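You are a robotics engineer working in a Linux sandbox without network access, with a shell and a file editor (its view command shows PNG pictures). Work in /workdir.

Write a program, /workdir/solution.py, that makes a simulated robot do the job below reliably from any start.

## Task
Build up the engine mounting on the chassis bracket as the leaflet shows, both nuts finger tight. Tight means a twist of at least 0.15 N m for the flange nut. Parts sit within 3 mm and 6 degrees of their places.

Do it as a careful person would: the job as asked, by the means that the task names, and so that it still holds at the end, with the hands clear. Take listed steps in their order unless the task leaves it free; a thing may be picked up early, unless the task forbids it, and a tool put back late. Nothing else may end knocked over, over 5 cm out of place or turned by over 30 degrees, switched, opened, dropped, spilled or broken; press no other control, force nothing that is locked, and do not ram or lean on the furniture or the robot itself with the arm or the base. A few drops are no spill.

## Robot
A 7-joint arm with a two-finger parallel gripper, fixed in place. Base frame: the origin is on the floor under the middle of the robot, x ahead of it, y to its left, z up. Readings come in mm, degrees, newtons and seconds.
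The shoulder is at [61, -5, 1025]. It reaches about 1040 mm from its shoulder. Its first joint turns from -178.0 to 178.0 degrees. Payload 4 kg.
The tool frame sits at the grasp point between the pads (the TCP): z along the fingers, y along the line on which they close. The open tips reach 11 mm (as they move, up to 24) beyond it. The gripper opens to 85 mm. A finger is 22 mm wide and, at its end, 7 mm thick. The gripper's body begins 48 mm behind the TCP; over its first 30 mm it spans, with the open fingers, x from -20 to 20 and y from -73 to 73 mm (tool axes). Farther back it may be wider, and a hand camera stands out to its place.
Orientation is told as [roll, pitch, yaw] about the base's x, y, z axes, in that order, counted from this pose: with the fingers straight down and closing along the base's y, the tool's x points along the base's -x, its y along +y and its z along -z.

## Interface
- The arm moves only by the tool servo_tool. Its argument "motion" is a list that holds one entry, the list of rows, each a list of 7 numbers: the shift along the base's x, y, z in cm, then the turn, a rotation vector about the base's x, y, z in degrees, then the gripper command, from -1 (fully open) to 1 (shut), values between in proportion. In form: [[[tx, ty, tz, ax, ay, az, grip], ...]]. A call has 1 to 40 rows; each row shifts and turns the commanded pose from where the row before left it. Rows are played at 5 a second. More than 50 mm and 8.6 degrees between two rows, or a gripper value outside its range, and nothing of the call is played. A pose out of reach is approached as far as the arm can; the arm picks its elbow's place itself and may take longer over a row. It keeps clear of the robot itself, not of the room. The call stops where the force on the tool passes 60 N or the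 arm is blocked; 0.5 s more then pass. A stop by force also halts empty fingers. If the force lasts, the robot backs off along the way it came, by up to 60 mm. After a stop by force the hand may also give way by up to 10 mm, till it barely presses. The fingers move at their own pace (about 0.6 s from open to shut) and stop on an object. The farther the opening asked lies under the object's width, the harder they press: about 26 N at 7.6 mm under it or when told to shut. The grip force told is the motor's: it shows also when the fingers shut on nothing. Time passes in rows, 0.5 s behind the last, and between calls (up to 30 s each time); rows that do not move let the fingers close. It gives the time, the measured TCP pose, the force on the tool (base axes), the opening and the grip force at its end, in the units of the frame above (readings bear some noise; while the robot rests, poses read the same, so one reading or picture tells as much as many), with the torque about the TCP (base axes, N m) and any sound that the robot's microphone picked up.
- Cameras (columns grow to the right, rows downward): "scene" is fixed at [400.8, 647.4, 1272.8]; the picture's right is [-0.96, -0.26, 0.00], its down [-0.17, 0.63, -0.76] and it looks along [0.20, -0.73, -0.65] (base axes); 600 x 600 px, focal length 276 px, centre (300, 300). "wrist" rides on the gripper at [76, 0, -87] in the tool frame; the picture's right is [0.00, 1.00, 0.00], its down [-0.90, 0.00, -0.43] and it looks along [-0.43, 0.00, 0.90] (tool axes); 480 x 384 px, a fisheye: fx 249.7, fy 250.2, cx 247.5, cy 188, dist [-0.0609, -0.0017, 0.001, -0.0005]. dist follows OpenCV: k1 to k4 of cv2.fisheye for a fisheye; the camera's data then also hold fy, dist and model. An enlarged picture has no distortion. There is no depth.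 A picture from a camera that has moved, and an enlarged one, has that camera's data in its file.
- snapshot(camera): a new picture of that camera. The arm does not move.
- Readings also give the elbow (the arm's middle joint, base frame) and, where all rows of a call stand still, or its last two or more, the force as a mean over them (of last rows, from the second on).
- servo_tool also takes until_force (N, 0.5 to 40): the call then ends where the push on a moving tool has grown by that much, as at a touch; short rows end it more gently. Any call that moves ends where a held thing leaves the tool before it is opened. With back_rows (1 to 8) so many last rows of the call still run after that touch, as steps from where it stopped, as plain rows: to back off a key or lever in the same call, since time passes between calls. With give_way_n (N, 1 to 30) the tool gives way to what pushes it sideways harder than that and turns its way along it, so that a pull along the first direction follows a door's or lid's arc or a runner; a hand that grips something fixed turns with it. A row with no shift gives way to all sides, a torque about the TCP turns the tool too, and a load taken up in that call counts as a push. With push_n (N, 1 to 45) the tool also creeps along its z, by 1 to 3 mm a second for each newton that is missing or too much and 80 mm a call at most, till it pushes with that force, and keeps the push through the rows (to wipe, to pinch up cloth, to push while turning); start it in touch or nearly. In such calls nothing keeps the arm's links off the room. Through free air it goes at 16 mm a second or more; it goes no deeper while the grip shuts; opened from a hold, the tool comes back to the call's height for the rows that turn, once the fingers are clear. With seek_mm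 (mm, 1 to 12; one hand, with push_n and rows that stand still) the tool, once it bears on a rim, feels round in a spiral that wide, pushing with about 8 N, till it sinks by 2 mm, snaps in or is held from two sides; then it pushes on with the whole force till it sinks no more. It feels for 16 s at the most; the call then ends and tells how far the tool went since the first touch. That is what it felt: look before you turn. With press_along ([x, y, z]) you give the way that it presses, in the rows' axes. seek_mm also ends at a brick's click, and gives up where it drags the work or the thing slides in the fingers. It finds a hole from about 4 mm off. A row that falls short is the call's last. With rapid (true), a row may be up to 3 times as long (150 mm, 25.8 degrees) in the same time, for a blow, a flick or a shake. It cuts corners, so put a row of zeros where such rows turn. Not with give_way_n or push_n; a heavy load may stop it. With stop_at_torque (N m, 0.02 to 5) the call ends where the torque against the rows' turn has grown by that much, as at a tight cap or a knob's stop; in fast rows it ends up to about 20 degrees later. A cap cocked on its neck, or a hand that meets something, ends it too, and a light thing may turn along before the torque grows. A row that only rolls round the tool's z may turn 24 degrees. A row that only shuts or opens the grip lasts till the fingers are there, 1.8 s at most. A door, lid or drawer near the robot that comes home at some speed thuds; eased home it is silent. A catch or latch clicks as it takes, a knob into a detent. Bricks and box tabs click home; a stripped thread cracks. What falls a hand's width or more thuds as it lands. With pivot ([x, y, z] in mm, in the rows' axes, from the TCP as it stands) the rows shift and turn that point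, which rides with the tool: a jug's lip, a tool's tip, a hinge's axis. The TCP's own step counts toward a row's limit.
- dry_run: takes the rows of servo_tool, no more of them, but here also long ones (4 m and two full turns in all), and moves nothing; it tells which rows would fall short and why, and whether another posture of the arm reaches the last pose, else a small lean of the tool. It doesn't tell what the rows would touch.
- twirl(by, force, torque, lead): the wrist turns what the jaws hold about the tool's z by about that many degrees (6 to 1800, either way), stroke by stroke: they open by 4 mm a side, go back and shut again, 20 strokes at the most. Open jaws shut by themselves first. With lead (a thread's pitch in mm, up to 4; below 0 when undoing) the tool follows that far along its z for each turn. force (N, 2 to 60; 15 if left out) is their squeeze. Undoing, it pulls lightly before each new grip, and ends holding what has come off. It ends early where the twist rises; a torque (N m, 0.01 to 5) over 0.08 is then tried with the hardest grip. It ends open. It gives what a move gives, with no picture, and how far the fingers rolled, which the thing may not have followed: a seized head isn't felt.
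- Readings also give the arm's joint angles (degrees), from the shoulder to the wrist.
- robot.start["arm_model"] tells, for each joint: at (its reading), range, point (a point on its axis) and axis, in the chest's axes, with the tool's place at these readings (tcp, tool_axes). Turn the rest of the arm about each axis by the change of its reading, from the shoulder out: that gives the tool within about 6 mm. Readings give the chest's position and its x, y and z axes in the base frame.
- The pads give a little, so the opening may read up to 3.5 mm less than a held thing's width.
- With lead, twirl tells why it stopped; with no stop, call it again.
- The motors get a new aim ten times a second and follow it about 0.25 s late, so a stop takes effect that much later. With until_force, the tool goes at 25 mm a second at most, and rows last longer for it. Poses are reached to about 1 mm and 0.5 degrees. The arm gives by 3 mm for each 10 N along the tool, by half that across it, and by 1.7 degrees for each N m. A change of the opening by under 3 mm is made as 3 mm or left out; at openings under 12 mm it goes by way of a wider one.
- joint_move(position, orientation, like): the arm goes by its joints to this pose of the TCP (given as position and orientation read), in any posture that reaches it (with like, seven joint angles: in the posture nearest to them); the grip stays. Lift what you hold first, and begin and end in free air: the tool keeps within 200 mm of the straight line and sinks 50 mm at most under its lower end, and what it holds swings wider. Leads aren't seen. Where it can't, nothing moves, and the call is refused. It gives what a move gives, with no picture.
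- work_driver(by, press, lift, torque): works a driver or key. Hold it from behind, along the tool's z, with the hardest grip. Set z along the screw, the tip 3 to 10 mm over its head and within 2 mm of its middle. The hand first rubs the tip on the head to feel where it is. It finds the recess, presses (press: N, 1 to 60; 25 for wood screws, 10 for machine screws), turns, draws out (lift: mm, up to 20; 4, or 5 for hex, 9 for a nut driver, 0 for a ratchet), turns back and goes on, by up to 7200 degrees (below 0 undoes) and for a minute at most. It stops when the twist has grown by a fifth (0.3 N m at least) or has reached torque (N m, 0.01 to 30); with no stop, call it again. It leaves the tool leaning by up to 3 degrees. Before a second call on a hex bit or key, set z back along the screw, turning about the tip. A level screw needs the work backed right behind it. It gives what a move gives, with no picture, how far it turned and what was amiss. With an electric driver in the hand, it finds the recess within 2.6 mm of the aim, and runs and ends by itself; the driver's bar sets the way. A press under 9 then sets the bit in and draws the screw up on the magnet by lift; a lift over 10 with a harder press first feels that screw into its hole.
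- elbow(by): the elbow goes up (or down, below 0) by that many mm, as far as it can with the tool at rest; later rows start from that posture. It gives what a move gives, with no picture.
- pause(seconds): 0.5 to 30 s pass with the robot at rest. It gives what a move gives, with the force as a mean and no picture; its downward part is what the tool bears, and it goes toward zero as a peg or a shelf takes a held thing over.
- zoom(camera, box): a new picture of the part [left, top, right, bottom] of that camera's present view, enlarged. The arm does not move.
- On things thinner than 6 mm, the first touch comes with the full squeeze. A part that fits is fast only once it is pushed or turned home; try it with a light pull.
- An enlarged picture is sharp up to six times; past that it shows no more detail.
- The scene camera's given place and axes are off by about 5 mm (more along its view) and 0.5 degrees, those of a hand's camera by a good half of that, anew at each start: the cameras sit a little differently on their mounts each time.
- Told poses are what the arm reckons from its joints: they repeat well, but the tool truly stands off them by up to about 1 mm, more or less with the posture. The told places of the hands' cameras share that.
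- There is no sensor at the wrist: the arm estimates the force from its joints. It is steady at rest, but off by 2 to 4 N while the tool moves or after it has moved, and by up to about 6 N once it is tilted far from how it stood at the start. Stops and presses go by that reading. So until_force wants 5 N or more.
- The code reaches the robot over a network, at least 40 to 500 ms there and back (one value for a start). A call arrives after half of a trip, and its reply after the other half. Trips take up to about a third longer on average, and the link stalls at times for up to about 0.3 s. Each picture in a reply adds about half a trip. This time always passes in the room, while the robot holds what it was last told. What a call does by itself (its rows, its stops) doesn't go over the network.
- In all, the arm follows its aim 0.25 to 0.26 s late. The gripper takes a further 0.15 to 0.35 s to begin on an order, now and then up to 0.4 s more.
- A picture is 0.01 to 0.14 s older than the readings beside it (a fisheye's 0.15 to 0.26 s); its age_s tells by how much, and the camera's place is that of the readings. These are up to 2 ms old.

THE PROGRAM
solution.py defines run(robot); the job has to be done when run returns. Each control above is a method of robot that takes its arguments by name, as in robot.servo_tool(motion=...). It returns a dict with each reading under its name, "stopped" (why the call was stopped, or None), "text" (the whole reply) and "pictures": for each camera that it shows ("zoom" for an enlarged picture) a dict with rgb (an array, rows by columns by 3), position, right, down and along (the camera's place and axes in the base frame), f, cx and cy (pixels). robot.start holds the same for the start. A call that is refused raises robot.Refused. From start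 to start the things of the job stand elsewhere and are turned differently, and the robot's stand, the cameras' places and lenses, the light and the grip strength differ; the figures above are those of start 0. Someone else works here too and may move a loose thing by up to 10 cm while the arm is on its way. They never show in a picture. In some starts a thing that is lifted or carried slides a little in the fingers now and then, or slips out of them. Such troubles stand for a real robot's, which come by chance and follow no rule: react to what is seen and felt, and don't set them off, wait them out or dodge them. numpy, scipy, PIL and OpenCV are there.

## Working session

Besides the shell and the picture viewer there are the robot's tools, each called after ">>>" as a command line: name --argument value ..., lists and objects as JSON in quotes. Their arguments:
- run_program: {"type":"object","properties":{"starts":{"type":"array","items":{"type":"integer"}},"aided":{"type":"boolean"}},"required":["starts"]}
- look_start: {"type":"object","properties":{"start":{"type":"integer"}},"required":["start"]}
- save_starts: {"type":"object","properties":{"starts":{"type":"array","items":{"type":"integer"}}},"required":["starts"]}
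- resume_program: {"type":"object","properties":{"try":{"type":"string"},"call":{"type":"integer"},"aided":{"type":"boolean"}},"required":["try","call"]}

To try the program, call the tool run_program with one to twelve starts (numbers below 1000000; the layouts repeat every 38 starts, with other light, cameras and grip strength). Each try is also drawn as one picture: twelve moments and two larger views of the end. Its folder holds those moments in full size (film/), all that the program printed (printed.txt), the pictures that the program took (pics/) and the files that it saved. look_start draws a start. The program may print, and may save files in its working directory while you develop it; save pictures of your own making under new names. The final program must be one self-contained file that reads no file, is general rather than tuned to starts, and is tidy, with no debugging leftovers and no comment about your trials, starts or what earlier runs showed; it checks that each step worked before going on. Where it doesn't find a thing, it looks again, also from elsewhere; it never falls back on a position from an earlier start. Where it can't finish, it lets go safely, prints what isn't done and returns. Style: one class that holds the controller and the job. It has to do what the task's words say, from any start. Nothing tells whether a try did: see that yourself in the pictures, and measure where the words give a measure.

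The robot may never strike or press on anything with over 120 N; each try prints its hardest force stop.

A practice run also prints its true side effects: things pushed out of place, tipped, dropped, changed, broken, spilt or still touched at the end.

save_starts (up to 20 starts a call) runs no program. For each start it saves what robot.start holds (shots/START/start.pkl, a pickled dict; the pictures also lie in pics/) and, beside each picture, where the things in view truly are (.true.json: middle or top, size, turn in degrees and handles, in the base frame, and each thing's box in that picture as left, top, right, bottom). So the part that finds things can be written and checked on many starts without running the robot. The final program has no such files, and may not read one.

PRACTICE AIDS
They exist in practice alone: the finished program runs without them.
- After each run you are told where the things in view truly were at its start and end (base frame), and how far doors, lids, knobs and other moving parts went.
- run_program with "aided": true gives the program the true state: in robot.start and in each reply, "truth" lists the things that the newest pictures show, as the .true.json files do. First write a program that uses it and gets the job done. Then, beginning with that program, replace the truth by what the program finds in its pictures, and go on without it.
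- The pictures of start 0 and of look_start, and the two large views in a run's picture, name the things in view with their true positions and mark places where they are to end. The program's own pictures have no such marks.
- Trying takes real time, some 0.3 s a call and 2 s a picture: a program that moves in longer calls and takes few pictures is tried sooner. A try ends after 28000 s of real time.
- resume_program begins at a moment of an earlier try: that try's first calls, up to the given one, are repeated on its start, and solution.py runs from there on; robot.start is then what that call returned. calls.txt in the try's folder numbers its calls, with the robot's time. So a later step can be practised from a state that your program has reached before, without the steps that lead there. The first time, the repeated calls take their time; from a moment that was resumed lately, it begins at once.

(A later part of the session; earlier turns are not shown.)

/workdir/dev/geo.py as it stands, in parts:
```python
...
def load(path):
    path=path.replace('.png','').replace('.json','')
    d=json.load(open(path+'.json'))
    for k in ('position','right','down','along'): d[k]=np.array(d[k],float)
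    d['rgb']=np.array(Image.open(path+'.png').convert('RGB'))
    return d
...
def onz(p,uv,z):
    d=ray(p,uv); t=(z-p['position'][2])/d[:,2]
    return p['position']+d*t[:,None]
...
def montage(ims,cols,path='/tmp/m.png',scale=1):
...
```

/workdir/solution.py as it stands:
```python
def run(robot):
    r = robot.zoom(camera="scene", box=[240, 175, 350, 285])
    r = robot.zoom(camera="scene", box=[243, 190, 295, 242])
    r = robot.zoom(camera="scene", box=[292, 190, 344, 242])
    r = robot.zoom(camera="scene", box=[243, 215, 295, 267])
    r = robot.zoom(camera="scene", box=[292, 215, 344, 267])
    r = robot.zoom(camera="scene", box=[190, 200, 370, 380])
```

View /tmp/m.png

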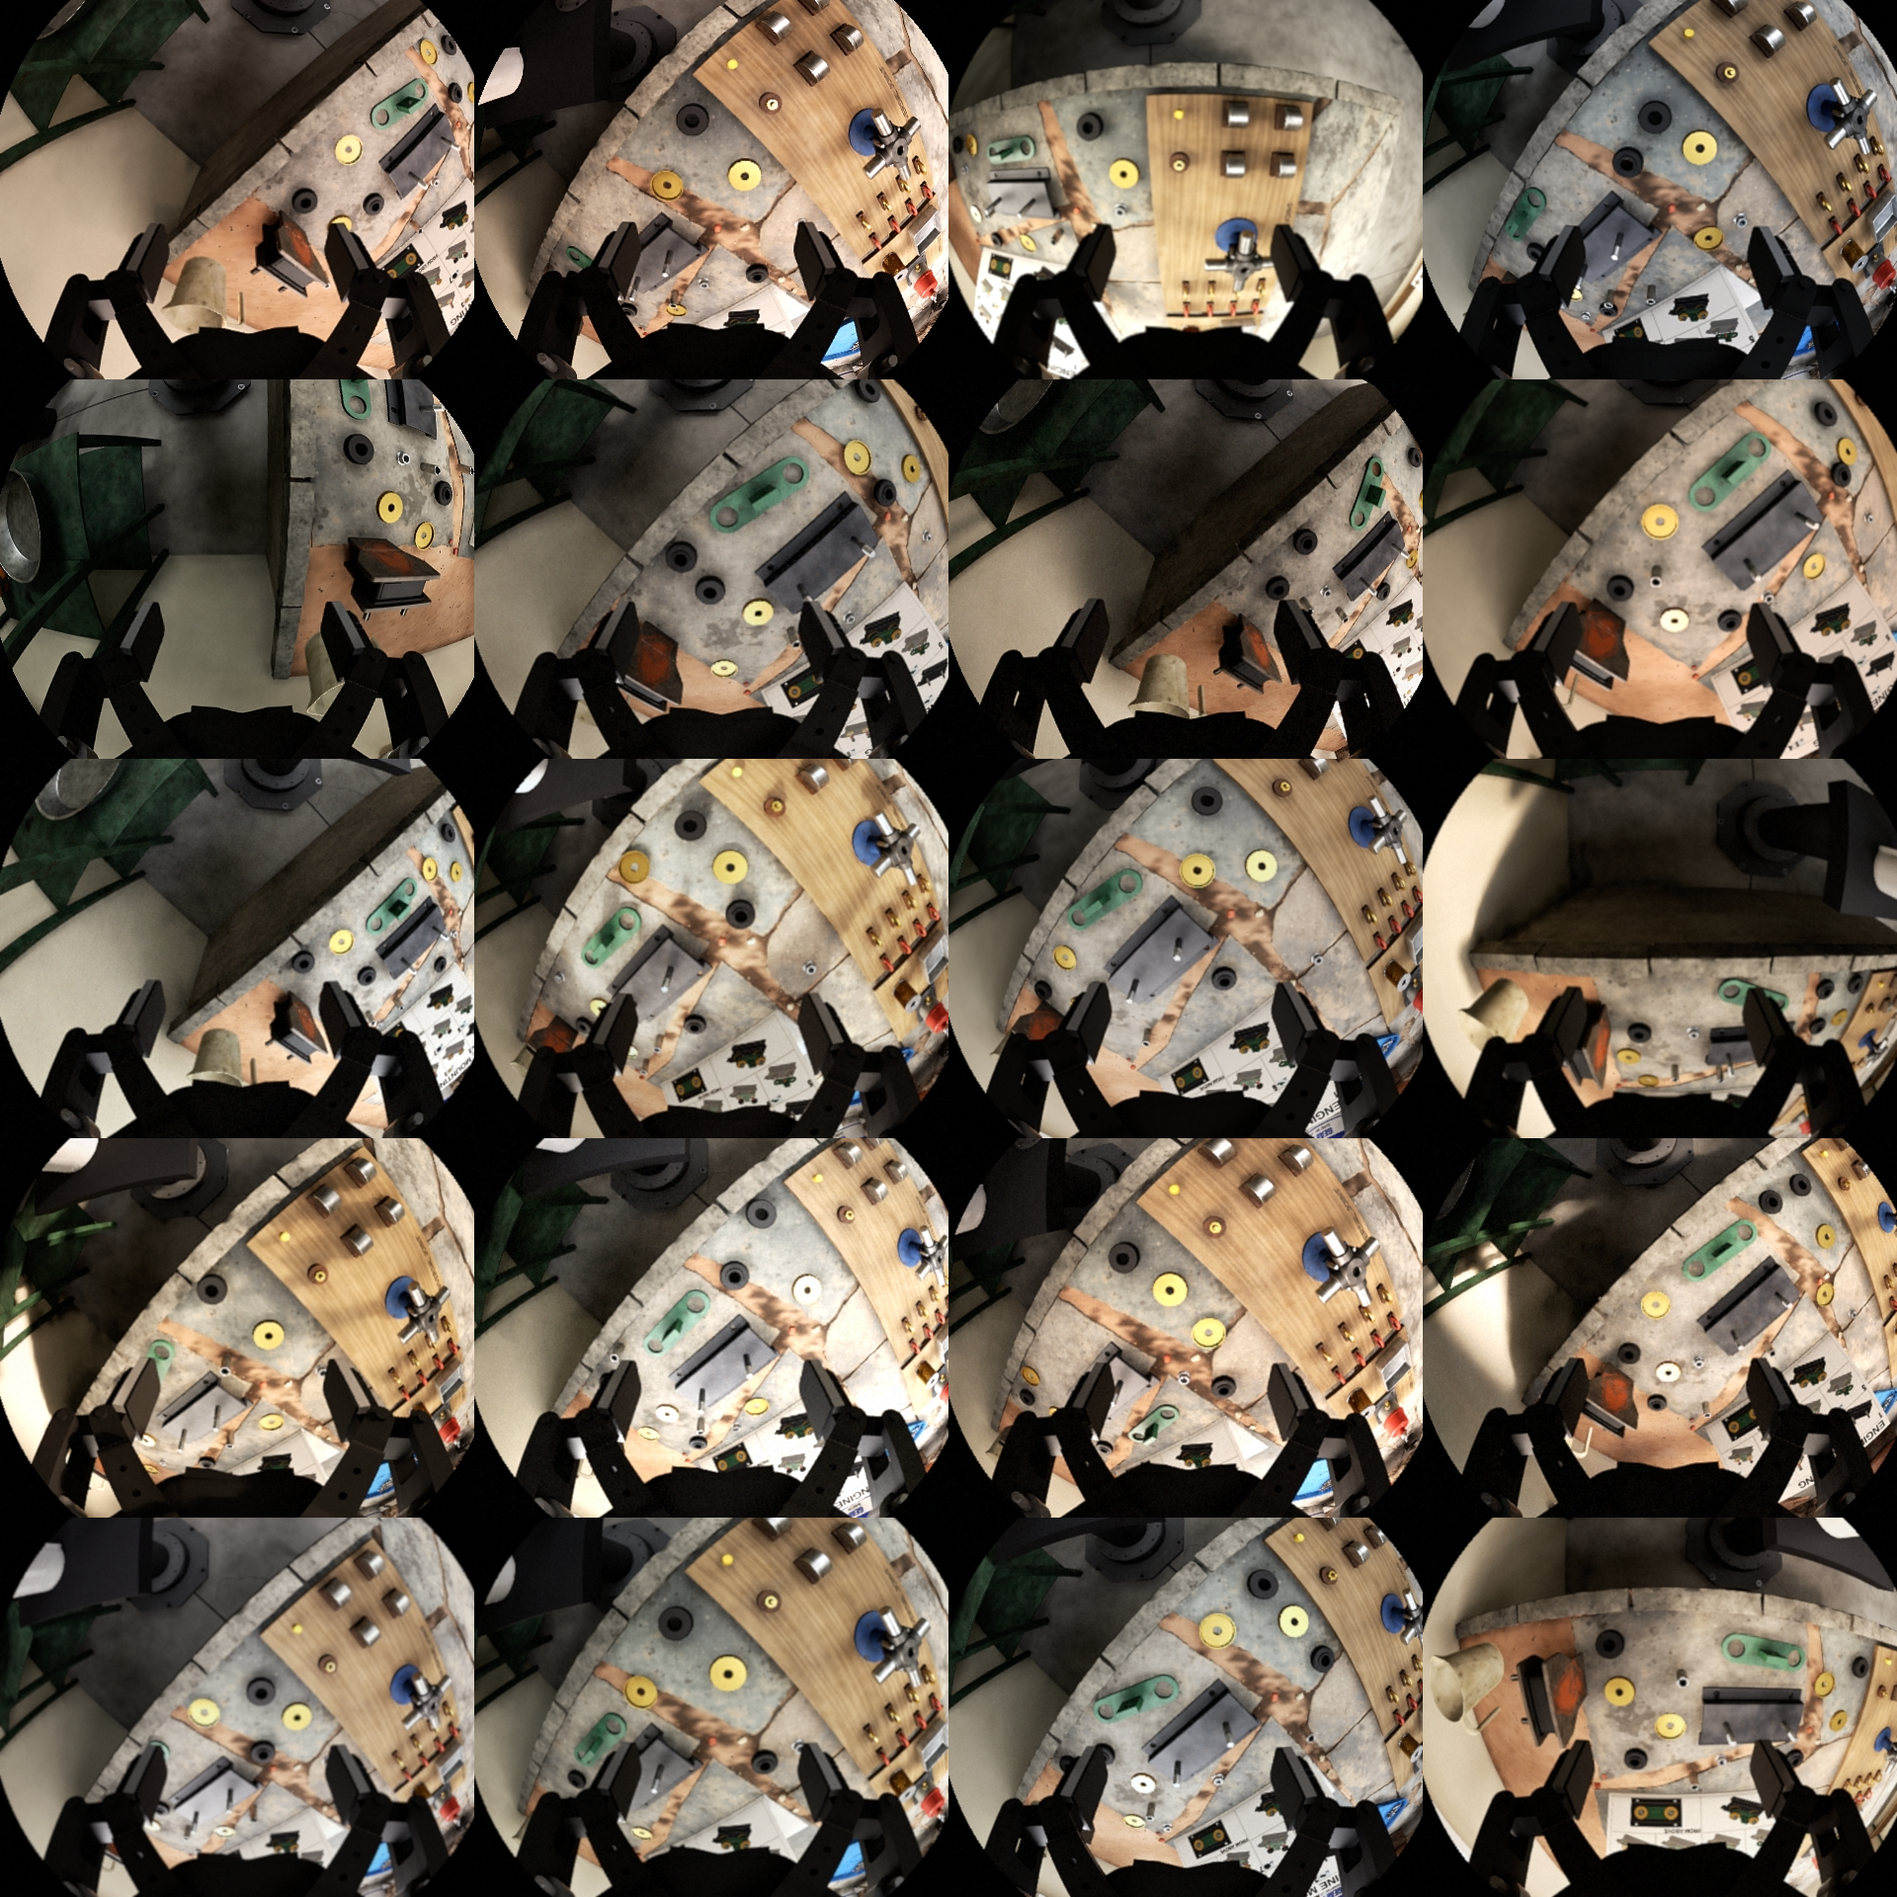

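```bash
cd /workdir; cat > dev/base.py <<'EOF'
import time
import numpy as np
from scipy.spatial.transform import Rotation as Rot
R0 = np.diag([-1.0, 1.0, -1.0])
def pose_R(o):
    return Rot.from_euler('xyz', o, degrees=True).as_matrix() @ R0
class Arm:
    def __init__(s, robot):
        s.r = robot; s.last = robot.start; s.grip = -1.0
    @property
    def p(s): return np.array(s.last['position'], float)
    @property
    def R(s): return pose_R(s.last['orientation'])
    def go(s, p, o=None, grip=None, step=40., show=True, **kw):
        if grip is not None: s.grip = grip
        R = s.R if o is None else pose_R(o)
        d = np.array(p, float) - s.p
        rv = Rot.from_matrix(R @ s.R.T).as_rotvec(degrees=True)
        n = int(max(1, np.ceil(np.linalg.norm(d) / step), np.ceil(np.linalg.norm(rv) / 8)))
        rows = [[*(d / n / 10), *(rv / n), s.grip]] * n
        rows = [[float(x) for x in r] for r in rows]
        t = time.time()
        s.last = s.r.servo_tool(motion=[rows], **kw)
        if show: print('go', np.round(p, 1), o, '->', s.last['position'], s.last['orientation'], s.last['force'], s.last['gripper_width'], s.last['stopped'], 't', s.last['time'], round(time.time() - t, 2), list(s.last.get('pictures', {})))
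        return s.last
EOF
cat dev/base.py > solution.py; cat >> solution.py <<'EOF'
def run(robot):
    a = Arm(robot)
    c = np.array([551.5, 206.5, 0]); n = np.array([.7071, .7071, 0]); u = np.array([-.7071, .7071, 0])
    a.go(c + [0, 0, 1050], [0, 0, 45])
    print(a.last['text'])
    for box in ([100, 0, 400, 240], [200, 100, 300, 200], [0,0,480,384], [20,20,200,160]):
        t = time.time()
        r = robot.zoom(camera='wrist', box=box)
        print(r['text'], time.time() - t, {k: (v if k != 'rgb' else v.shape) for k, v in r['pictures']['zoom'].items()})
    a.go(c + [0, 0, 1050], [0, 0, 45])
    a.go(c - 40*u + [0, 0, 860], [0, 0, 45])
    r = robot.zoom(camera='wrist', box=[147, 108, 347, 268])
    r = robot.zoom(camera='wrist', box=[207, 156, 287, 220])
    r = robot.snapshot(camera='wrist'); print(r['text'])
    r = robot.pause(seconds=1); print(r['text'], r.keys())
EOF
```

```text
(no output)
```

>>> run_program --starts '[0]'

```text
start 0: the program ran to its end; ended at 12 s after 11 calls; force stops 0; side effects: none; picture: runs/005_start0/film.png
truly, at the start (base frame, mm): 
truly, at the end (base frame, mm): 
51.0, 206.4, 1049.4]
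orientation: [-0.2, 0.3, 45.2]
force: [-1.0, 1.2, 2.1]
ft_torque: [-0.27, -0.19, -0.08]
gripper_width: 85.1
grip_force: 0.1
joint angles: [37.0, 32.7, 27.4, 63.6, -14.1, 87.1, -147.4]
elbow: [247.1, 133.0, 1377.1]
joints allow a turn about the tool's z of: [30.0, -360.0]
chest position: [-0.0, 0.1, 1024.8]
chest axes: [[1.0, 0.0, 0.0], [0.0, 1.0, 0.0], [0.0, 0.0, 1.0]]
0.92 times; it has an f, cx and cy of its own 0.9474043846130371 {'position': array([ 497.5,  152.6, 1135.7]), 'right': array([-0.709 ,  0.7052, -0.0011]), 'down': array([0.6373, 0.6414, 0.4274]), 'along': array([ 0.302 ,  0.3022, -0.9041]), 'f': 230.7, 'cx': 233.1, 'cy': 362.5, 'age_s': 0.185, 'rgb': (480, 480, 3)}
4.48 times; it has an f, cx and cy of its own 0.8247096538543701 {'position': array([ 497.4,  152.3, 1135.8]), 'right': array([-0.7086,  0.7056, -0.001 ]), 'down': array([0.6375, 0.6407, 0.428 ]), 'along': array([ 0.3026,  0.3026, -0.9038]), 'f': 1119.1, 'cx': 227.3, 'cy': 423.6, 'age_s': 0.204, 'rgb': (480, 480, 3)}
0.45 times; it has an f, cx and cy of its own 1.0272271633148193 {'position': array([ 497.4,  152.3, 1135.9]), 'right': array([-0.7086,  0.7057, -0.0011]), 'down': array([0.6375, 0.6407, 0.4281]), 'along': array([ 0.3027,  0.3025, -0.9038]), 'f': 111.9, 'cx': 239.8, 'cy': 239.8, 'age_s': 0.19, 'rgb': (480, 480, 3)}
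0.95 times; it has an f, cx and cy of its own 0.7197215557098389 {'position': array([ 497.5,  152.3, 1135.8]), 'right': array([-0.7086,  0.7056, -0.0011]), 'down': array([0.6375, 0.6408, 0.4279]), 'along': array([ 0.3026,  0.3025, -0.9038]), 'f': 236.4, 'cx': 506.8, 'cy': 506.8, 'age_s': 0.199, 'rgb': (480, 480, 3)}
go [ 551.5  206.5 1050. ] [0, 0, 45] -> [552.2, 206.2, 1050.4] [0.3, -0.1, 44.6] [-1.0, 1.8, 1.9] 85.1 None t 6.2 0.6 []
go [579.8 178.2 860. ] [0, 0, 45] -> [579.4, 178.2, 860.1] [0.2, -0.4, 45.1] [0.2, -1.9, 1.8] 85.1 None t 8.1 1.01 []
taken
time: 11.7
position: [579.5, 178.2, 859.9]
orientation: [0.1, -0.4, 45.1]
force: [0.3, -1.8, 1.8]
mean force: [0.09, -1.72, 1.78]
ft_torque: [0.15, -0.11, -0.11]
gripper_width: 85.1
grip_force: 0.0
joint angles: [32.4, 43.4, 24.5, 80.9, -19.6, 59.7, -138.9]
elbow: [309.0, 150.9, 1329.3]
chest position: [-0.0, 0.1, 1024.8]
chest axes: [[1.0, 0.0, 0.0], [0.0, 1.0, 0.0], [0.0, 0.0, 1.0]] dict_keys(['stopped', 'text', 'time', 'position', 'orientation', 'force', 'mean force', 'ft_torque', 'gripper_width', 'grip_force', 'joint angles', 'elbow', 'chest position', 'chest axes', 'pictures'])
```

```bash
cd /workdir; head -8 runs/005_start0/printed.txt; ls runs/005_start0/pics; cat runs/005_start0/calls.txt; cd dev; python - <<'EOF'
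from geo import *
import glob
montage([load(f)['rgb'] for f in sorted(glob.glob('../runs/005_start0/pics/*.png'))[2:]],4)
EOF
```

```text
go [ 551.5  206.5 1050. ] [0, 0, 45] -> [551.0, 206.4, 1049.4] [-0.2, 0.3, 45.2] [-1.0, 1.2, 2.1] 85.1 None t 2.7 1.12 []
time: 2.7
position: [551.0, 206.4, 1049.4]
orientation: [-0.2, 0.3, 45.2]
force: [-1.0, 1.2, 2.1]
ft_torque: [-0.27, -0.19, -0.08]
gripper_width: 85.1
grip_force: 0.1
000_scene.json
000_scene.png
000_wrist.json
000_wrist.png
002_zoom.json
002_zoom.png
003_zoom.json
003_zoom.png
004_zoom.json
004_zoom.png
005_zoom.json
005_zoom.png
009_zoom.json
009_zoom.png
010_zoom.json
010_zoom.png
011_wrist.json
011_wrist.png
1 2.7 s servo_tool
2 3.1 s zoom
3 3.6 s zoom
4 4.2 s zoom
5 4.7 s zoom
6 6.2 s servo_tool
7 8.1 s servo_tool
8 8.4 s zoom
9 9.0 s zoom
10 9.6 s snapshot
11 11.7 s pause
```

View /tmp/m.png

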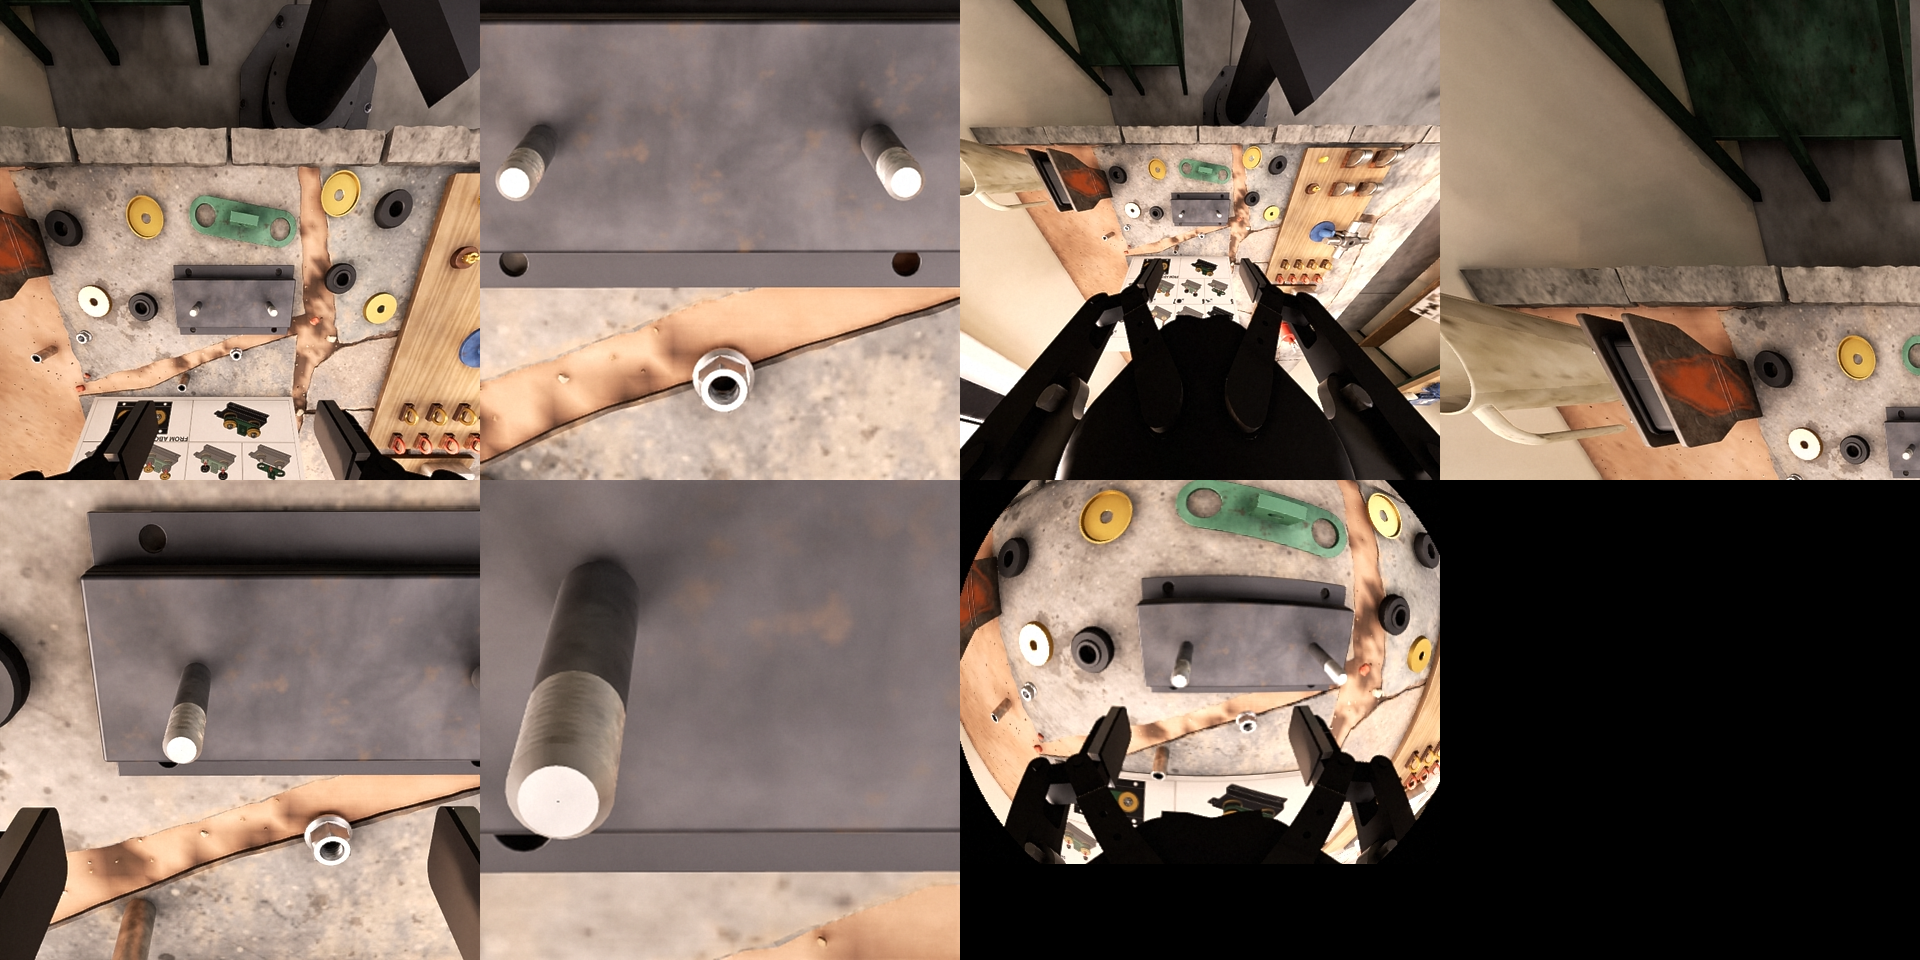

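```bash
cd /workdir/dev; python - <<'EOF'
from geo import *
p=load('../runs/005_start0/pics/002_zoom')
for n,uv,z in [('foot1',(205,215),722),('foot2',(281,229),722),('cupup',(146,217),718),('cupup',(340,194),718),('plain',(62,227),735),('plain',(395,208),735),('collar',(143,308),738),('collar',(341,279),738),('cupdn',(93,302),723),('cupdn',(380,309),723),('nut',(83,339),728),('nut',(236,355),728),('slv',(36,358),755),('slv',(182,388),755),('stud',(193,313),803),('stud',(272,313),803)]:
    print(n,onz(p,uv,z).round(1))
EOF
cd ..; cat >> dev/base.py <<'EOF'
    def cam(s):
        R = s.R
        return s.p + R @ np.array([76., 0, -87]), R @ np.array([[0, 1, 0], [-.9028, 0, -.4302], [-.4302, 0, .9028]]).T
    def zoom_at(s, P, half):
        C, Rc = s.cam()
        c = (np.array(P, float) - C) @ Rc
        r = np.hypot(c[0], c[1]); t = np.arctan2(r, c[2]); k = [-0.0609, -0.0017, 0.001, -0.0005]
        sc = t * (1 + k[0]*t**2 + k[1]*t**4 + k[2]*t**6 + k[3]*t**8) / max(r, 1e-9)
        u, v = 247.5 + 249.7 * c[0] * sc, 188 + 250.2 * c[1] * sc
        h = half / np.linalg.norm(c) * 250
        box = [int(max(0, u - h)), int(max(0, v - h)), int(min(480, u + h)), int(min(384, v + h))]
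        r = s.r.zoom(camera='wrist', box=box)
        return r['pictures']['zoom']
EOF
cat dev/base.py > solution.py; cat >> solution.py <<'EOF'
def run(robot):
    a = Arm(robot)
    c = np.array([551.5, 206.5, 0]); n = np.array([.7071, .7071, 0]); u = np.array([-.7071, .7071, 0])
    a.go(c + [0, 0, 900], [0, 0, 45])
    # small moves
    def row(d, rv=(0,0,0), k=1, z=0):
        p0 = a.p
        a.last = robot.servo_tool(motion=[[[d[0]/10/k, d[1]/10/k, d[2]/10/k, *[x/k for x in rv], -1]]*k + [[0,0,0,0,0,0,-1]]*z])
        p1 = a.p; o1 = a.last['orientation']
        a.last = robot.pause(seconds=0.5)
        print(d, rv, 'moved', np.round(p1 - p0, 1), o1, 'then', np.round(a.p - p1, 1), a.last['orientation'], a.p, a.last['mean force'])
    for d in [(0,0,0),(0,0,0),(0.3,0,0),(0.3,0,0),(0.3,0,0),(1,0,0),(1,0,0),(-0.3,0,0),(-0.3,0,0),(-0.3,0,0),(-1,0,0),(-1,0,0),(0,.3,0),(0,.3,0),(0,.3,0),(0,1,0),(0,-.3,0),(0,-.3,0),(0,-.3,0),(0,-1,0),(0,0,-5),(0,0,-5),(0,0,-5),(0,0,5),(0,0,5),(0,0,5),(0,0,-5),(0,0,-5),(0,0,-5),(20,0,0),(-20,0,0),(0,20,0),(0,-20,0),(0,0,30),(0,0,-30)]:
        row(d)
    for rv in [(0,0,5),(0,0,-5),(0.3,0,0),(0.3,0,0),(-0.3,0,0),(-.3,0,0)]:
        row((0,0,0), rv)
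EOF
```

```text
foot1 [[490.8  84.5 722. ]]
foot2 [[420.7 180.5 722. ]]
cupup [[557.3  21.4 718. ]]
cupup [[328.6 207.7 718. ]]
plain [[655.  -54.8 735. ]]
plain [[288.1 276.3 735. ]]
collar [[667.1 103.2 738. ]]
collar [[399.8 302.8 738. ]]
cupdn [[727.3  33.  723. ]]
cupdn [[375.3 400.3 723. ]]
nut [[798.2  57.1 728. ]]
nut [[618.5 281.5 728. ]]
slv [[871.5  22.  755. ]]
slv [[732.8 249.  755. ]]
stud [[593.9 166.7 803. ]]
stud [[512.8 247.3 803. ]]
```

>>> run_program --starts '[0]'

```text
start 0: the program ran to its end; ended at 109 s after 83 calls; force stops 0; side effects: none; picture: runs/006_start0/film.png
truly, at the start (base frame, mm): 
truly, at the end (base frame, mm): 
then [ 0.  -0.2 -0.4] [0.2, -0.2, 44.9] [551.5 205.7 889.5] [-1.72, 1.11, -0.5]
(0, 0, 5) (0, 0, 0) moved [-0.1  0.1  5.3] [0.1, -0.2, 44.9] then [-0.1 -0.1 -0.3] [0.2, -0.2, 44.9] [551.3 205.7 894.5] [-2.05, -0.29, 0.3]
(0, 0, 5) (0, 0, 0) moved [-0.1 -0.1  5.8] [0.1, -0.2, 45.0] then [ 0.2 -0.1 -0.4] [0.2, -0.2, 44.9] [551.4 205.5 899.9] [-1.32, -0.67, -0.35]
(0, 0, -5) (0, 0, 0) moved [ 0.2  0.  -5.1] [0.2, -0.2, 44.9] then [-0.2  0.1  0.1] [0.2, -0.2, 44.9] [551.4 205.6 894.9] [-1.55, -0.89, 1.18]
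(0, 0, -5) (0, 0, 0) moved [ 0.   0.2 -5.3] [0.2, -0.1, 44.9] then [-0.1  0.1  0.2] [0.2, -0.2, 44.9] [551.3 205.9 889.8] [-0.27, -1.11, 1.75]
(0, 0, -5) (0, 0, 0) moved [ 0.5 -0.3 -4.6] [0.2, -0.2, 44.9] then [-0.1  0.   0.1] [0.2, -0.2, 44.9] [551.7 205.6 885.3] [-0.43, -0.75, 2.49]
(20, 0, 0) (0, 0, 0) moved [19.4  0.1 -0.8] [0.2, -0.1, 44.9] then [-0.3  0.1  0.2] [0.2, -0.2, 44.9] [570.8 205.8 884.7] [-1.11, -1.29, 1.86]
(-20, 0, 0) (0, 0, 0) moved [-19.3   0.1   0. ] [0.1, -0.3, 45.0] then [-0.1 -0.4 -0.3] [0.2, -0.2, 44.9] [551.4 205.5 884.4] [-0.07, 0.01, 1.97]
(0, 20, 0) (0, 0, 0) moved [ 0.2 20.8  0.2] [0.1, -0.1, 44.9] then [-0.2  0.1  0.1] [0.2, -0.2, 44.9] [551.4 226.4 884.7] [-1.68, 0.13, 1.47]
(0, -20, 0) (0, 0, 0) moved [ -0.2 -20.1  -0.4] [0.2, -0.2, 45.0] then [ 0.4 -0.4 -0.1] [0.2, -0.2, 44.9] [551.6 205.9 884.2] [-2.12, 0.65, 1.75]
(0, 0, 30) (0, 0, 0) moved [-0.1  0.5 31.6] [0.1, -0.3, 45.0] then [ 0.  -0.2 -1. ] [0.2, -0.2, 44.9] [551.5 206.2 914.8] [-1.33, 1.12, -0.4]
(0, 0, -30) (0, 0, 0) moved [  0.3  -0.8 -29.8] [0.2, -0.2, 44.9] then [-0.5  0.  -0.3] [0.2, -0.2, 44.9] [551.3 205.4 884.7] [0.23, -0.06, 1.76]
(0, 0, 0) (0, 0, 5) moved [ 0.2  0.4 -0.6] [0.2, -0.2, 50.0] then [-0.1 -0.1  0. ] [0.2, -0.1, 49.9] [551.4 205.7 884.1] [-0.78, -0.49, 2.38]
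(0, 0, 0) (0, 0, -5) moved [-0.2  0.8  0.3] [0.1, -0.1, 45.2] then [ 0.1 -0.4  0. ] [0.2, -0.2, 45.3] [551.3 206.1 884.4] [-0.02, -0.19, 1.78]
(0, 0, 0) (0.3, 0, 0) moved [0. 0. 0.] [0.2, -0.2, 45.3] then [0. 0. 0.] [0.2, -0.2, 45.3] [551.3 206.1 884.4] [-0.04, -0.21, 1.77]
(0, 0, 0) (0.3, 0, 0) moved [ 0.2 -0.8  0.1] [0.5, -0.3, 45.0] then [ 0.   0.2 -0.1] [0.4, -0.3, 45.0] [551.5 205.5 884.4] [-0.59, -0.38, 2.61]
(0, 0, 0) (-0.3, 0, 0) moved [0.  0.  0.1] [0.4, -0.3, 45.0] then [ 0.   0.  -0.1] [0.4, -0.3, 45.0] [551.5 205.5 884.4] [-0.62, -0.37, 2.63]
(0, 0, 0) (-0.3, 0, 0) moved [-0.2  0.8  0.2] [0.0, -0.1, 45.0] then [0. 0. 0.] [0.0, -0.1, 45.0] [551.3 206.3 884.6] [-0.91, -0.22, 1.73]
```

```bash
cd /workdir; cat $(ls -d runs/* | tail -1)/printed.txt
```

```text
go [551.5 206.5 900. ] [0, 0, 45] -> [551.6, 204.6, 900.1] [0.2, -0.1, 44.9] [-3.3, 0.9, 2.2] 85.1 None t 3.5 1.35 []
(0, 0, 0) (0, 0, 0) moved [0.  1.2 0.1] [0.1, -0.2, 44.9] then [ 0.  -0.1  0. ] [0.2, -0.2, 44.9] [551.6 205.7 900.2] [-2.9, 0.49, 2.84]
(0, 0, 0) (0, 0, 0) moved [0. 0. 0.] [0.2, -0.2, 44.9] then [0. 0. 0.] [0.2, -0.2, 44.9] [551.6 205.7 900.2] [-2.86, 0.48, 2.89]
(0.3, 0, 0) (0, 0, 0) moved [0. 0. 0.] [0.2, -0.2, 44.9] then [0. 0. 0.] [0.2, -0.2, 44.9] [551.6 205.7 900.2] [-2.83, 0.43, 2.94]
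(0.3, 0, 0) (0, 0, 0) moved [0. 0. 0.] [0.2, -0.2, 44.9] then [0. 0. 0.] [0.2, -0.2, 44.9] [551.6 205.7 900.2] [-2.82, 0.48, 2.93]
(0.3, 0, 0) (0, 0, 0) moved [1.  0.2 0.1] [0.2, -0.2, 44.9] then [0.  0.1 0. ] [0.2, -0.2, 44.9] [552.6 206.  900.3] [-3.27, 0.62, 3.01]
(1, 0, 0) (0, 0, 0) moved [ 0.9  0.2 -0.2] [0.2, -0.2, 44.9] then [-0.1  0.  -0.1] [0.2, -0.2, 44.9] [553.4 206.2 900. ] [-3.04, 0.12, 1.92]
(1, 0, 0) (0, 0, 0) moved [1.1 0.3 1. ] [0.2, -0.2, 44.9] then [0. 0. 0.] [0.2, -0.2, 44.9] [554.5 206.5 901. ] [-2.9, -0.3, 1.44]
(-0.3, 0, 0) (0, 0, 0) moved [0. 0. 0.] [0.2, -0.2, 44.9] then [0. 0. 0.] [0.2, -0.2, 44.9] [554.5 206.5 901. ] [-2.95, -0.26, 1.44]
(-0.3, 0, 0) (0, 0, 0) moved [0. 0. 0.] [0.2, -0.2, 44.9] then [0. 0. 0.] [0.2, -0.2, 44.9] [554.5 206.5 901. ] [-2.96, -0.27, 1.46]
(-0.3, 0, 0) (0, 0, 0) moved [-1.1 -0.2 -1. ] [0.2, -0.2, 44.9] then [0.  0.  0.2] [0.2, -0.2, 44.9] [553.4 206.3 900.2] [-2.45, -0.73, 1.57]
(-1, 0, 0) (0, 0, 0) moved [-1.2 -0.3 -1.1] [0.2, -0.1, 44.9] then [0.3 0.  0.7] [0.2, -0.2, 44.9] [552.5 206.  899.8] [-2.46, 0.12, 1.01]
(-1, 0, 0) (0, 0, 0) moved [-1.1 -0.3  0. ] [0.2, -0.2, 44.9] then [0.1 0.  0.1] [0.2, -0.2, 44.9] [551.5 205.7 899.9] [-1.52, 0.38, 1.34]
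(0, 0.3, 0) (0, 0, 0) moved [-0.4  0.9  0. ] [0.2, -0.2, 44.9] then [ 0.  -0.1  0. ] [0.2, -0.2, 44.9] [551.1 206.5 899.9] [-1.31, 0.31, 1.77]
(0, 0.3, 0) (0, 0, 0) moved [0. 0. 0.] [0.2, -0.2, 44.9] then [0. 0. 0.] [0.2, -0.2, 44.9] [551.1 206.5 899.9] [-1.32, 0.27, 1.76]
(0, 0.3, 0) (0, 0, 0) moved [0. 0. 0.] [0.2, -0.2, 44.9] then [0. 0. 0.] [0.2, -0.2, 44.9] [551.1 206.5 899.9] [-1.4, 0.16, 1.75]
(0, 1, 0) (0, 0, 0) moved [0.8 1.3 0. ] [0.2, -0.2, 44.9] then [-0.1 -0.1  0. ] [0.2, -0.2, 44.9] [551.8 207.7 899.9] [-2.05, 0.45, 1.92]
(0, -0.3, 0) (0, 0, 0) moved [0. 0. 0.] [0.2, -0.2, 44.9] then [ 0.  -0.1  0. ] [0.2, -0.2, 44.9] [551.8 207.6 899.9] [-1.98, 0.42, 1.91]
(0, -0.3, 0) (0, 0, 0) moved [0.  0.1 0. ] [0.2, -0.2, 44.9] then [0. 0. 0.] [0.2, -0.2, 44.9] [551.8 207.7 899.9] [-2.01, 0.46, 1.93]
(0, -0.3, 0) (0, 0, 0) moved [-0.8 -1.3 -0.3] [0.2, -0.2, 44.9] then [0.  0.1 0. ] [0.2, -0.2, 44.9] [551.  206.5 899.6] [-2.1, 1.04, 1.64]
(0, -1, 0) (0, 0, 0) moved [ 0.5 -0.9  0.1] [0.2, -0.2, 44.9] then [0.  0.1 0. ] [0.2, -0.2, 44.9] [551.5 205.7 899.7] [-2.3, 1.01, 1.64]
(0, 0, -5) (0, 0, 0) moved [ 0.1  0.1 -5.1] [0.2, -0.2, 44.9] then [-0.1  0.   0.1] [0.2, -0.2, 44.9] [551.5 205.8 894.7] [-1.62, 2.24, 0.97]
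(0, 0, -5) (0, 0, 0) moved [ 0.1 -0.1 -5.6] [0.2, -0.1, 44.9] then [0.3 0.1 0.6] [0.2, -0.2, 44.9] [551.9 205.8 889.7] [-2.1, 1.25, 1.82]
(0, 0, -5) (0, 0, 0) moved [ 0.1 -0.4 -4.8] [0.1, -0.2, 44.9] then [-0.3  0.  -0.4] [0.2, -0.2, 44.9] [551.7 205.4 884.5] [-2.61, 1.19, 0.88]
(0, 0, 5) (0, 0, 0) moved [-0.2  0.5  5.4] [0.2, -0.2, 44.9] then [ 0.  -0.2 -0.4] [0.2, -0.2, 44.9] [551.5 205.7 889.5] [-1.72, 1.11, -0.5]
(0, 0, 5) (0, 0, 0) moved [-0.1  0.1  5.3] [0.1, -0.2, 44.9] then [-0.1 -0.1 -0.3] [0.2, -0.2, 44.9] [551.3 205.7 894.5] [-2.05, -0.29, 0.3]
(0, 0, 5) (0, 0, 0) moved [-0.1 -0.1  5.8] [0.1, -0.2, 45.0] then [ 0.2 -0.1 -0.4] [0.2, -0.2, 44.9] [551.4 205.5 899.9] [-1.32, -0.67, -0.35]
(0, 0, -5) (0, 0, 0) moved [ 0.2  0.  -5.1] [0.2, -0.2, 44.9] then [-0.2  0.1  0.1] [0.2, -0.2, 44.9] [551.4 205.6 894.9] [-1.55, -0.89, 1.18]
(0, 0, -5) (0, 0, 0) moved [ 0.   0.2 -5.3] [0.2, -0.1, 44.9] then [-0.1  0.1  0.2] [0.2, -0.2, 44.9] [551.3 205.9 889.8] [-0.27, -1.11, 1.75]
(0, 0, -5) (0, 0, 0) moved [ 0.5 -0.3 -4.6] [0.2, -0.2, 44.9] then [-0.1  0.   0.1] [0.2, -0.2, 44.9] [551.7 205.6 885.3] [-0.43, -0.75, 2.49]
(20, 0, 0) (0, 0, 0) moved [19.4  0.1 -0.8] [0.2, -0.1, 44.9] then [-0.3  0.1  0.2] [0.2, -0.2, 44.9] [570.8 205.8 884.7] [-1.11, -1.29, 1.86]
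(-20, 0, 0) (0, 0, 0) moved [-19.3   0.1   0. ] [0.1, -0.3, 45.0] then [-0.1 -0.4 -0.3] [0.2, -0.2, 44.9] [551.4 205.5 884.4] [-0.07, 0.01, 1.97]
(0, 20, 0) (0, 0, 0) moved [ 0.2 20.8  0.2] [0.1, -0.1, 44.9] then [-0.2  0.1  0.1] [0.2, -0.2, 44.9] [551.4 226.4 884.7] [-1.68, 0.13, 1.47]
(0, -20, 0) (0, 0, 0) moved [ -0.2 -20.1  -0.4] [0.2, -0.2, 45.0] then [ 0.4 -0.4 -0.1] [0.2, -0.2, 44.9] [551.6 205.9 884.2] [-2.12, 0.65, 1.75]
(0, 0, 30) (0, 0, 0) moved [-0.1  0.5 31.6] [0.1, -0.3, 45.0] then [ 0.  -0.2 -1. ] [0.2, -0.2, 44.9] [551.5 206.2 914.8] [-1.33, 1.12, -0.4]
(0, 0, -30) (0, 0, 0) moved [  0.3  -0.8 -29.8] [0.2, -0.2, 44.9] then [-0.5  0.  -0.3] [0.2, -0.2, 44.9] [551.3 205.4 884.7] [0.23, -0.06, 1.76]
(0, 0, 0) (0, 0, 5) moved [ 0.2  0.4 -0.6] [0.2, -0.2, 50.0] then [-0.1 -0.1  0. ] [0.2, -0.1, 49.9] [551.4 205.7 884.1] [-0.78, -0.49, 2.38]
(0, 0, 0) (0, 0, -5) moved [-0.2  0.8  0.3] [0.1, -0.1, 45.2] then [ 0.1 -0.4  0. ] [0.2, -0.2, 45.3] [551.3 206.1 884.4] [-0.02, -0.19, 1.78]
(0, 0, 0) (0.3, 0, 0) moved [0. 0. 0.] [0.2, -0.2, 45.3] then [0. 0. 0.] [0.2, -0.2, 45.3] [551.3 206.1 884.4] [-0.04, -0.21, 1.77]
(0, 0, 0) (0.3, 0, 0) moved [ 0.2 -0.8  0.1] [0.5, -0.3, 45.0] then [ 0.   0.2 -0.1] [0.4, -0.3, 45.0] [551.5 205.5 884.4] [-0.59, -0.38, 2.61]
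(0, 0, 0) (-0.3, 0, 0) moved [0.  0.  0.1] [0.4, -0.3, 45.0] then [ 0.   0.  -0.1] [0.4, -0.3, 45.0] [551.5 205.5 884.4] [-0.62, -0.37, 2.63]
(0, 0, 0) (-0.3, 0, 0) moved [-0.2  0.8  0.2] [0.0, -0.1, 45.0] then [0. 0. 0.] [0.0, -0.1, 45.0] [551.3 206.3 884.6] [-0.91, -0.22, 1.73]
```

```bash
cd /workdir; cat > dev/base.py <<'EOF'
import time, pickle
import numpy as np
from scipy.spatial.transform import Rotation as Rot
R0 = np.diag([-1.0, 1.0, -1.0])
def pose_R(o):
    return Rot.from_euler('xyz', o, degrees=True).as_matrix() @ R0
class Arm:
    def __init__(s, robot):
        s.r = robot; s.last = robot.start; s.grip = -1.0; s.sync(); s.log = []
    def sync(s): s.cp = s.p; s.cR = s.R
    @property
    def p(s): return np.array(s.last['position'], float)
    @property
    def R(s): return pose_R(s.last['orientation'])
    def go(s, p, o=None, grip=None, step=40., show=True, settle=3, **kw):
        if grip is not None: s.grip = grip
        R = s.cR if o is None else pose_R(o)
        d = np.array(p, float) - s.cp
        rv = Rot.from_matrix(R @ s.cR.T).as_rotvec(degrees=True)
        n = int(max(1, np.ceil(np.linalg.norm(d) / step), np.ceil(np.linalg.norm(rv) / 8)))
        rows = [[*(d / n / 10), *(rv / n), s.grip]] * n + [[0, 0, 0, 0, 0, 0, s.grip]] * settle
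        rows = [[float(x) for x in r] for r in rows]
        t = time.time()
        s.last = s.r.servo_tool(motion=[rows], **kw)
        s.cp = np.array(p, float); s.cR = R
        if s.last['stopped']: s.sync()
        if show: print('go', np.round(p, 1), o, '->', s.last['position'], s.last['orientation'], s.last['force'], s.last['gripper_width'], s.last['stopped'], 't', s.last['time'], s.last['joint angles'])
        return s.last
    def cam(s):
        R = s.R
        return s.p + R @ np.array([76., 0, -87]), R @ np.array([[0, 1, 0], [-.9028, 0, -.4302], [-.4302, 0, .9028]]).T
    def zoom(s, box, tag=None):
        r = s.r.zoom(camera='wrist', box=box)
        pic = dict(r['pictures']['zoom']); pic['tag'] = tag; pic['tcp'] = s.p; pic['ori'] = s.last['orientation']; pic['width'] = s.last['gripper_width']; pic['joints'] = s.last['joint angles']
        s.log.append(pic)
        return pic
    def zoom_at(s, P, half, tag=None):
        C, Rc = s.cam()
        c = (np.array(P, float) - C) @ Rc
        r = np.hypot(c[0], c[1]); t = np.arctan2(r, c[2]); k = [-0.0609, -0.0017, 0.001, -0.0005]
        sc = t * (1 + k[0]*t**2 + k[1]*t**4 + k[2]*t**6 + k[3]*t**8) / max(r, 1e-9)
        u, v = 247.5 + 249.7 * c[0] * sc, 188 + 250.2 * c[1] * sc
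        h = half / np.linalg.norm(c) * 250
        box = [int(max(0, u - h)), int(max(0, v - h)), int(min(480, u + h)), int(min(384, v + h))]
        return s.zoom(box, tag)
    def save(s): pickle.dump(s.log, open('log.pkl', 'wb'))
EOF
cat dev/base.py > solution.py; cat >> solution.py <<'EOF'
def run(robot):
    a = Arm(robot)
    c = np.array([551.5, 206.5, 0]); n = np.array([.7071, .7071, 0]); u = np.array([-.7071, .7071, 0])
    a.go(c + [0, 0, 950], [0, 0, 45])
    parts = dict(cupup=(557.3,21.4,719), foot=(455.7,132.5,730), plain=(288.1,276.3,728), collar=(399.8,302.8,728), cupdn=(375.3,400.3,720), nut=(618.5,281.5,722), stud=(512.8,247.3,780), stud2=(593.9,166.7,780))
    half = dict(cupup=36, foot=95, plain=36, collar=36, cupdn=36, nut=22, stud=40, stud2=40, slv=32)
    for k, P in parts.items():
        P = np.array(P)
        for yaw, off, z in ((45, 76, 840 if k not in ('nut', 'stud', 'stud2') else 870), (45, -60, 840), (-45, -60, 840), (100, -60, 840)):
            if k in ('nut', 'stud', 'stud2') and off > 0: off = 20
            f = np.array([np.cos(np.radians(yaw)), np.sin(np.radians(yaw)), 0])
            q = P + f * off; q[2] = z
            a.go(q, [0, 0, yaw])
            a.zoom_at(P, half[k], k)
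            if k == 'nut': a.zoom_at((732.8,249,735), 32, 'slv')
            a.zoom([130, 30, 370, 270], 'wide')
    a.go(c + [0, 0, 900], [0, 0, 45])
    for g in (-1, -0.5, 0, 0.5, 1):
        a.go(a.cp, grip=g, settle=6)
        a.zoom([130, 150, 364, 384], 'fingers')
    a.save()
EOF
```

```text
(no output)
```

>>> run_program --starts '[0]'

```text
start 0: the program ran to its end; ended at 175 s after 112 calls; force stops 0; side effects: none; picture: runs/007_start0/film.png
truly, at the start (base frame, mm): 
truly, at the end (base frame, mm): 
 80.7, -71.1, 90.9, -65.1]
go [576.1 323.9 840. ] [0, 0, -45] -> [578.6, 284.8, 839.4] [0.1, 0.3, 0.8] [0.6, -0.1, 1.8] 85.1 None t 110.0 [60.2, 76.6, 93.1, 71.6, -78.2, 97.4, -166.7]
go [628.9 222.4 840. ] [0, 0, 100] -> [631.6, 184.5, 839.6] [0.0, 0.3, 145.7] [-0.9, 0.1, 3.2] 85.1 None t 117.1 [48.2, 70.4, 81.5, 69.7, -68.6, 88.9, -14.4]
go [526.9 261.4 870. ] [0, 0, 45] -> [529.4, 224.0, 869.9] [0.0, 0.0, 90.8] [0.6, -1.5, 1.0] 85.1 None t 121.7 [64.4, 69.4, 92.7, 87.7, -69.4, 93.3, -64.7]
go [470.4 204.9 840. ] [0, 0, 45] -> [472.6, 167.1, 839.7] [0.0, 0.1, 90.8] [-0.3, 1.7, 2.5] 85.1 None t 124.9 [67.2, 69.2, 93.4, 105.3, -69.1, 87.6, -50.9]
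go [470.4 289.7 840. ] [0, 0, -45] -> [472.6, 251.9, 840.0] [0.0, 0.3, 0.7] [-0.3, -0.4, 0.7] 85.1 None t 130.0 [72.7, 77.7, 100.4, 97.2, -76.2, 98.9, -152.6]
go [523.2 188.2 840. ] [0, 0, 100] -> [526.3, 151.7, 839.8] [0.1, 0.0, 145.5] [-0.8, -0.3, 1.2] 85.1 None t 136.4 [59.2, 66.4, 86.2, 96.0, -66.7, 84.1, 0.2]
go [608.  180.8 870. ] [0, 0, 45] -> [611.0, 143.8, 869.7] [0.2, 0.2, 90.9] [-1.5, 0.9, 2.0] 85.1 None t 140.5 [48.3, 70.7, 90.3, 75.5, -71.1, 95.1, -61.0]
go [551.5 124.3 840. ] [0, 0, 45] -> [553.6, 87.0, 839.6] [0.2, 0.2, 90.9] [0.2, 1.9, 0.6] 85.1 None t 143.9 [50.5, 70.9, 91.0, 93.4, -70.6, 89.8, -46.0]
go [551.5 209.1 840. ] [0, 0, -45] -> [554.3, 172.3, 839.5] [0.0, -0.1, 0.5] [-2.5, 0.1, 1.5] 85.1 None t 148.8 [57.6, 77.4, 98.1, 88.9, -77.5, 98.1, -146.4]
go [604.3 107.6 840. ] [0, 0, 100] -> [607.6, 71.7, 839.9] [0.3, 0.2, 145.5] [-2.3, -0.6, 1.2] 85.1 None t 155.3 [43.0, 69.3, 84.6, 81.9, -68.5, 87.6, 3.0]
go [551.5 206.5 900. ] [0, 0, 45] -> [554.8, 170.2, 899.6] [0.1, 0.1, 90.6] [-0.4, 0.6, 2.2] 85.1 None t 159.3 [57.3, 68.3, 95.8, 84.6, -68.6, 97.4, -59.5]
go [551.5 206.5 900. ] None -> [554.8, 170.1, 899.6] [0.1, 0.1, 90.6] [-0.3, 0.5, 2.4] 85.1 None t 161.6 [57.3, 68.3, 95.8, 84.6, -68.6, 97.4, -59.5]
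go [551.5 206.5 900. ] None -> [554.8, 170.2, 899.6] [0.1, 0.1, 90.6] [-0.5, 0.5, 2.3] 64.0 None t 164.9 [57.3, 68.3, 95.8, 84.6, -68.6, 97.4, -59.5]
go [551.5 206.5 900. ] None -> [554.8, 170.2, 899.6] [0.1, 0.1, 90.6] [-0.3, 0.6, 2.4] 42.0 None t 168.1 [57.3, 68.3, 95.8, 84.6, -68.6, 97.4, -59.5]
go [551.5 206.5 900. ] None -> [554.8, 170.2, 899.6] [0.1, 0.1, 90.6] [-0.4, 0.7, 2.5] 21.1 None t 171.2 [57.3, 68.3, 95.8, 84.6, -68.6, 97.4, -59.5]
go [551.5 206.5 900. ] None -> [554.8, 170.1, 899.6] [0.1, 0.1, 90.6] [-0.6, 0.7, 2.4] 0.0 None t 174.4 [57.3, 68.3, 95.8, 84.6, -68.6, 97.4, -59.5]
```

```bash
cd /workdir; D=$(ls -d runs/* | tail -1); ls $D; cd dev; python - <<EOF
from geo import *
import pickle
L=pickle.load(open('../$D/log.pkl','rb'))
montage([p['rgb'] for p in L if p['tag'] in('cupup','foot','plain','collar')],4,'/tmp/m0.png')
montage([p['rgb'] for p in L if p['tag'] in('cupdn','nut','slv','stud')],4,'/tmp/m1.png')
montage([p['rgb'] for p in L if p['tag'] in('fingers',)],3,'/tmp/m2.png')
EOF
```

```text
calls.txt
film
film.png
log.pkl
pics
printed.txt
solution.py
```

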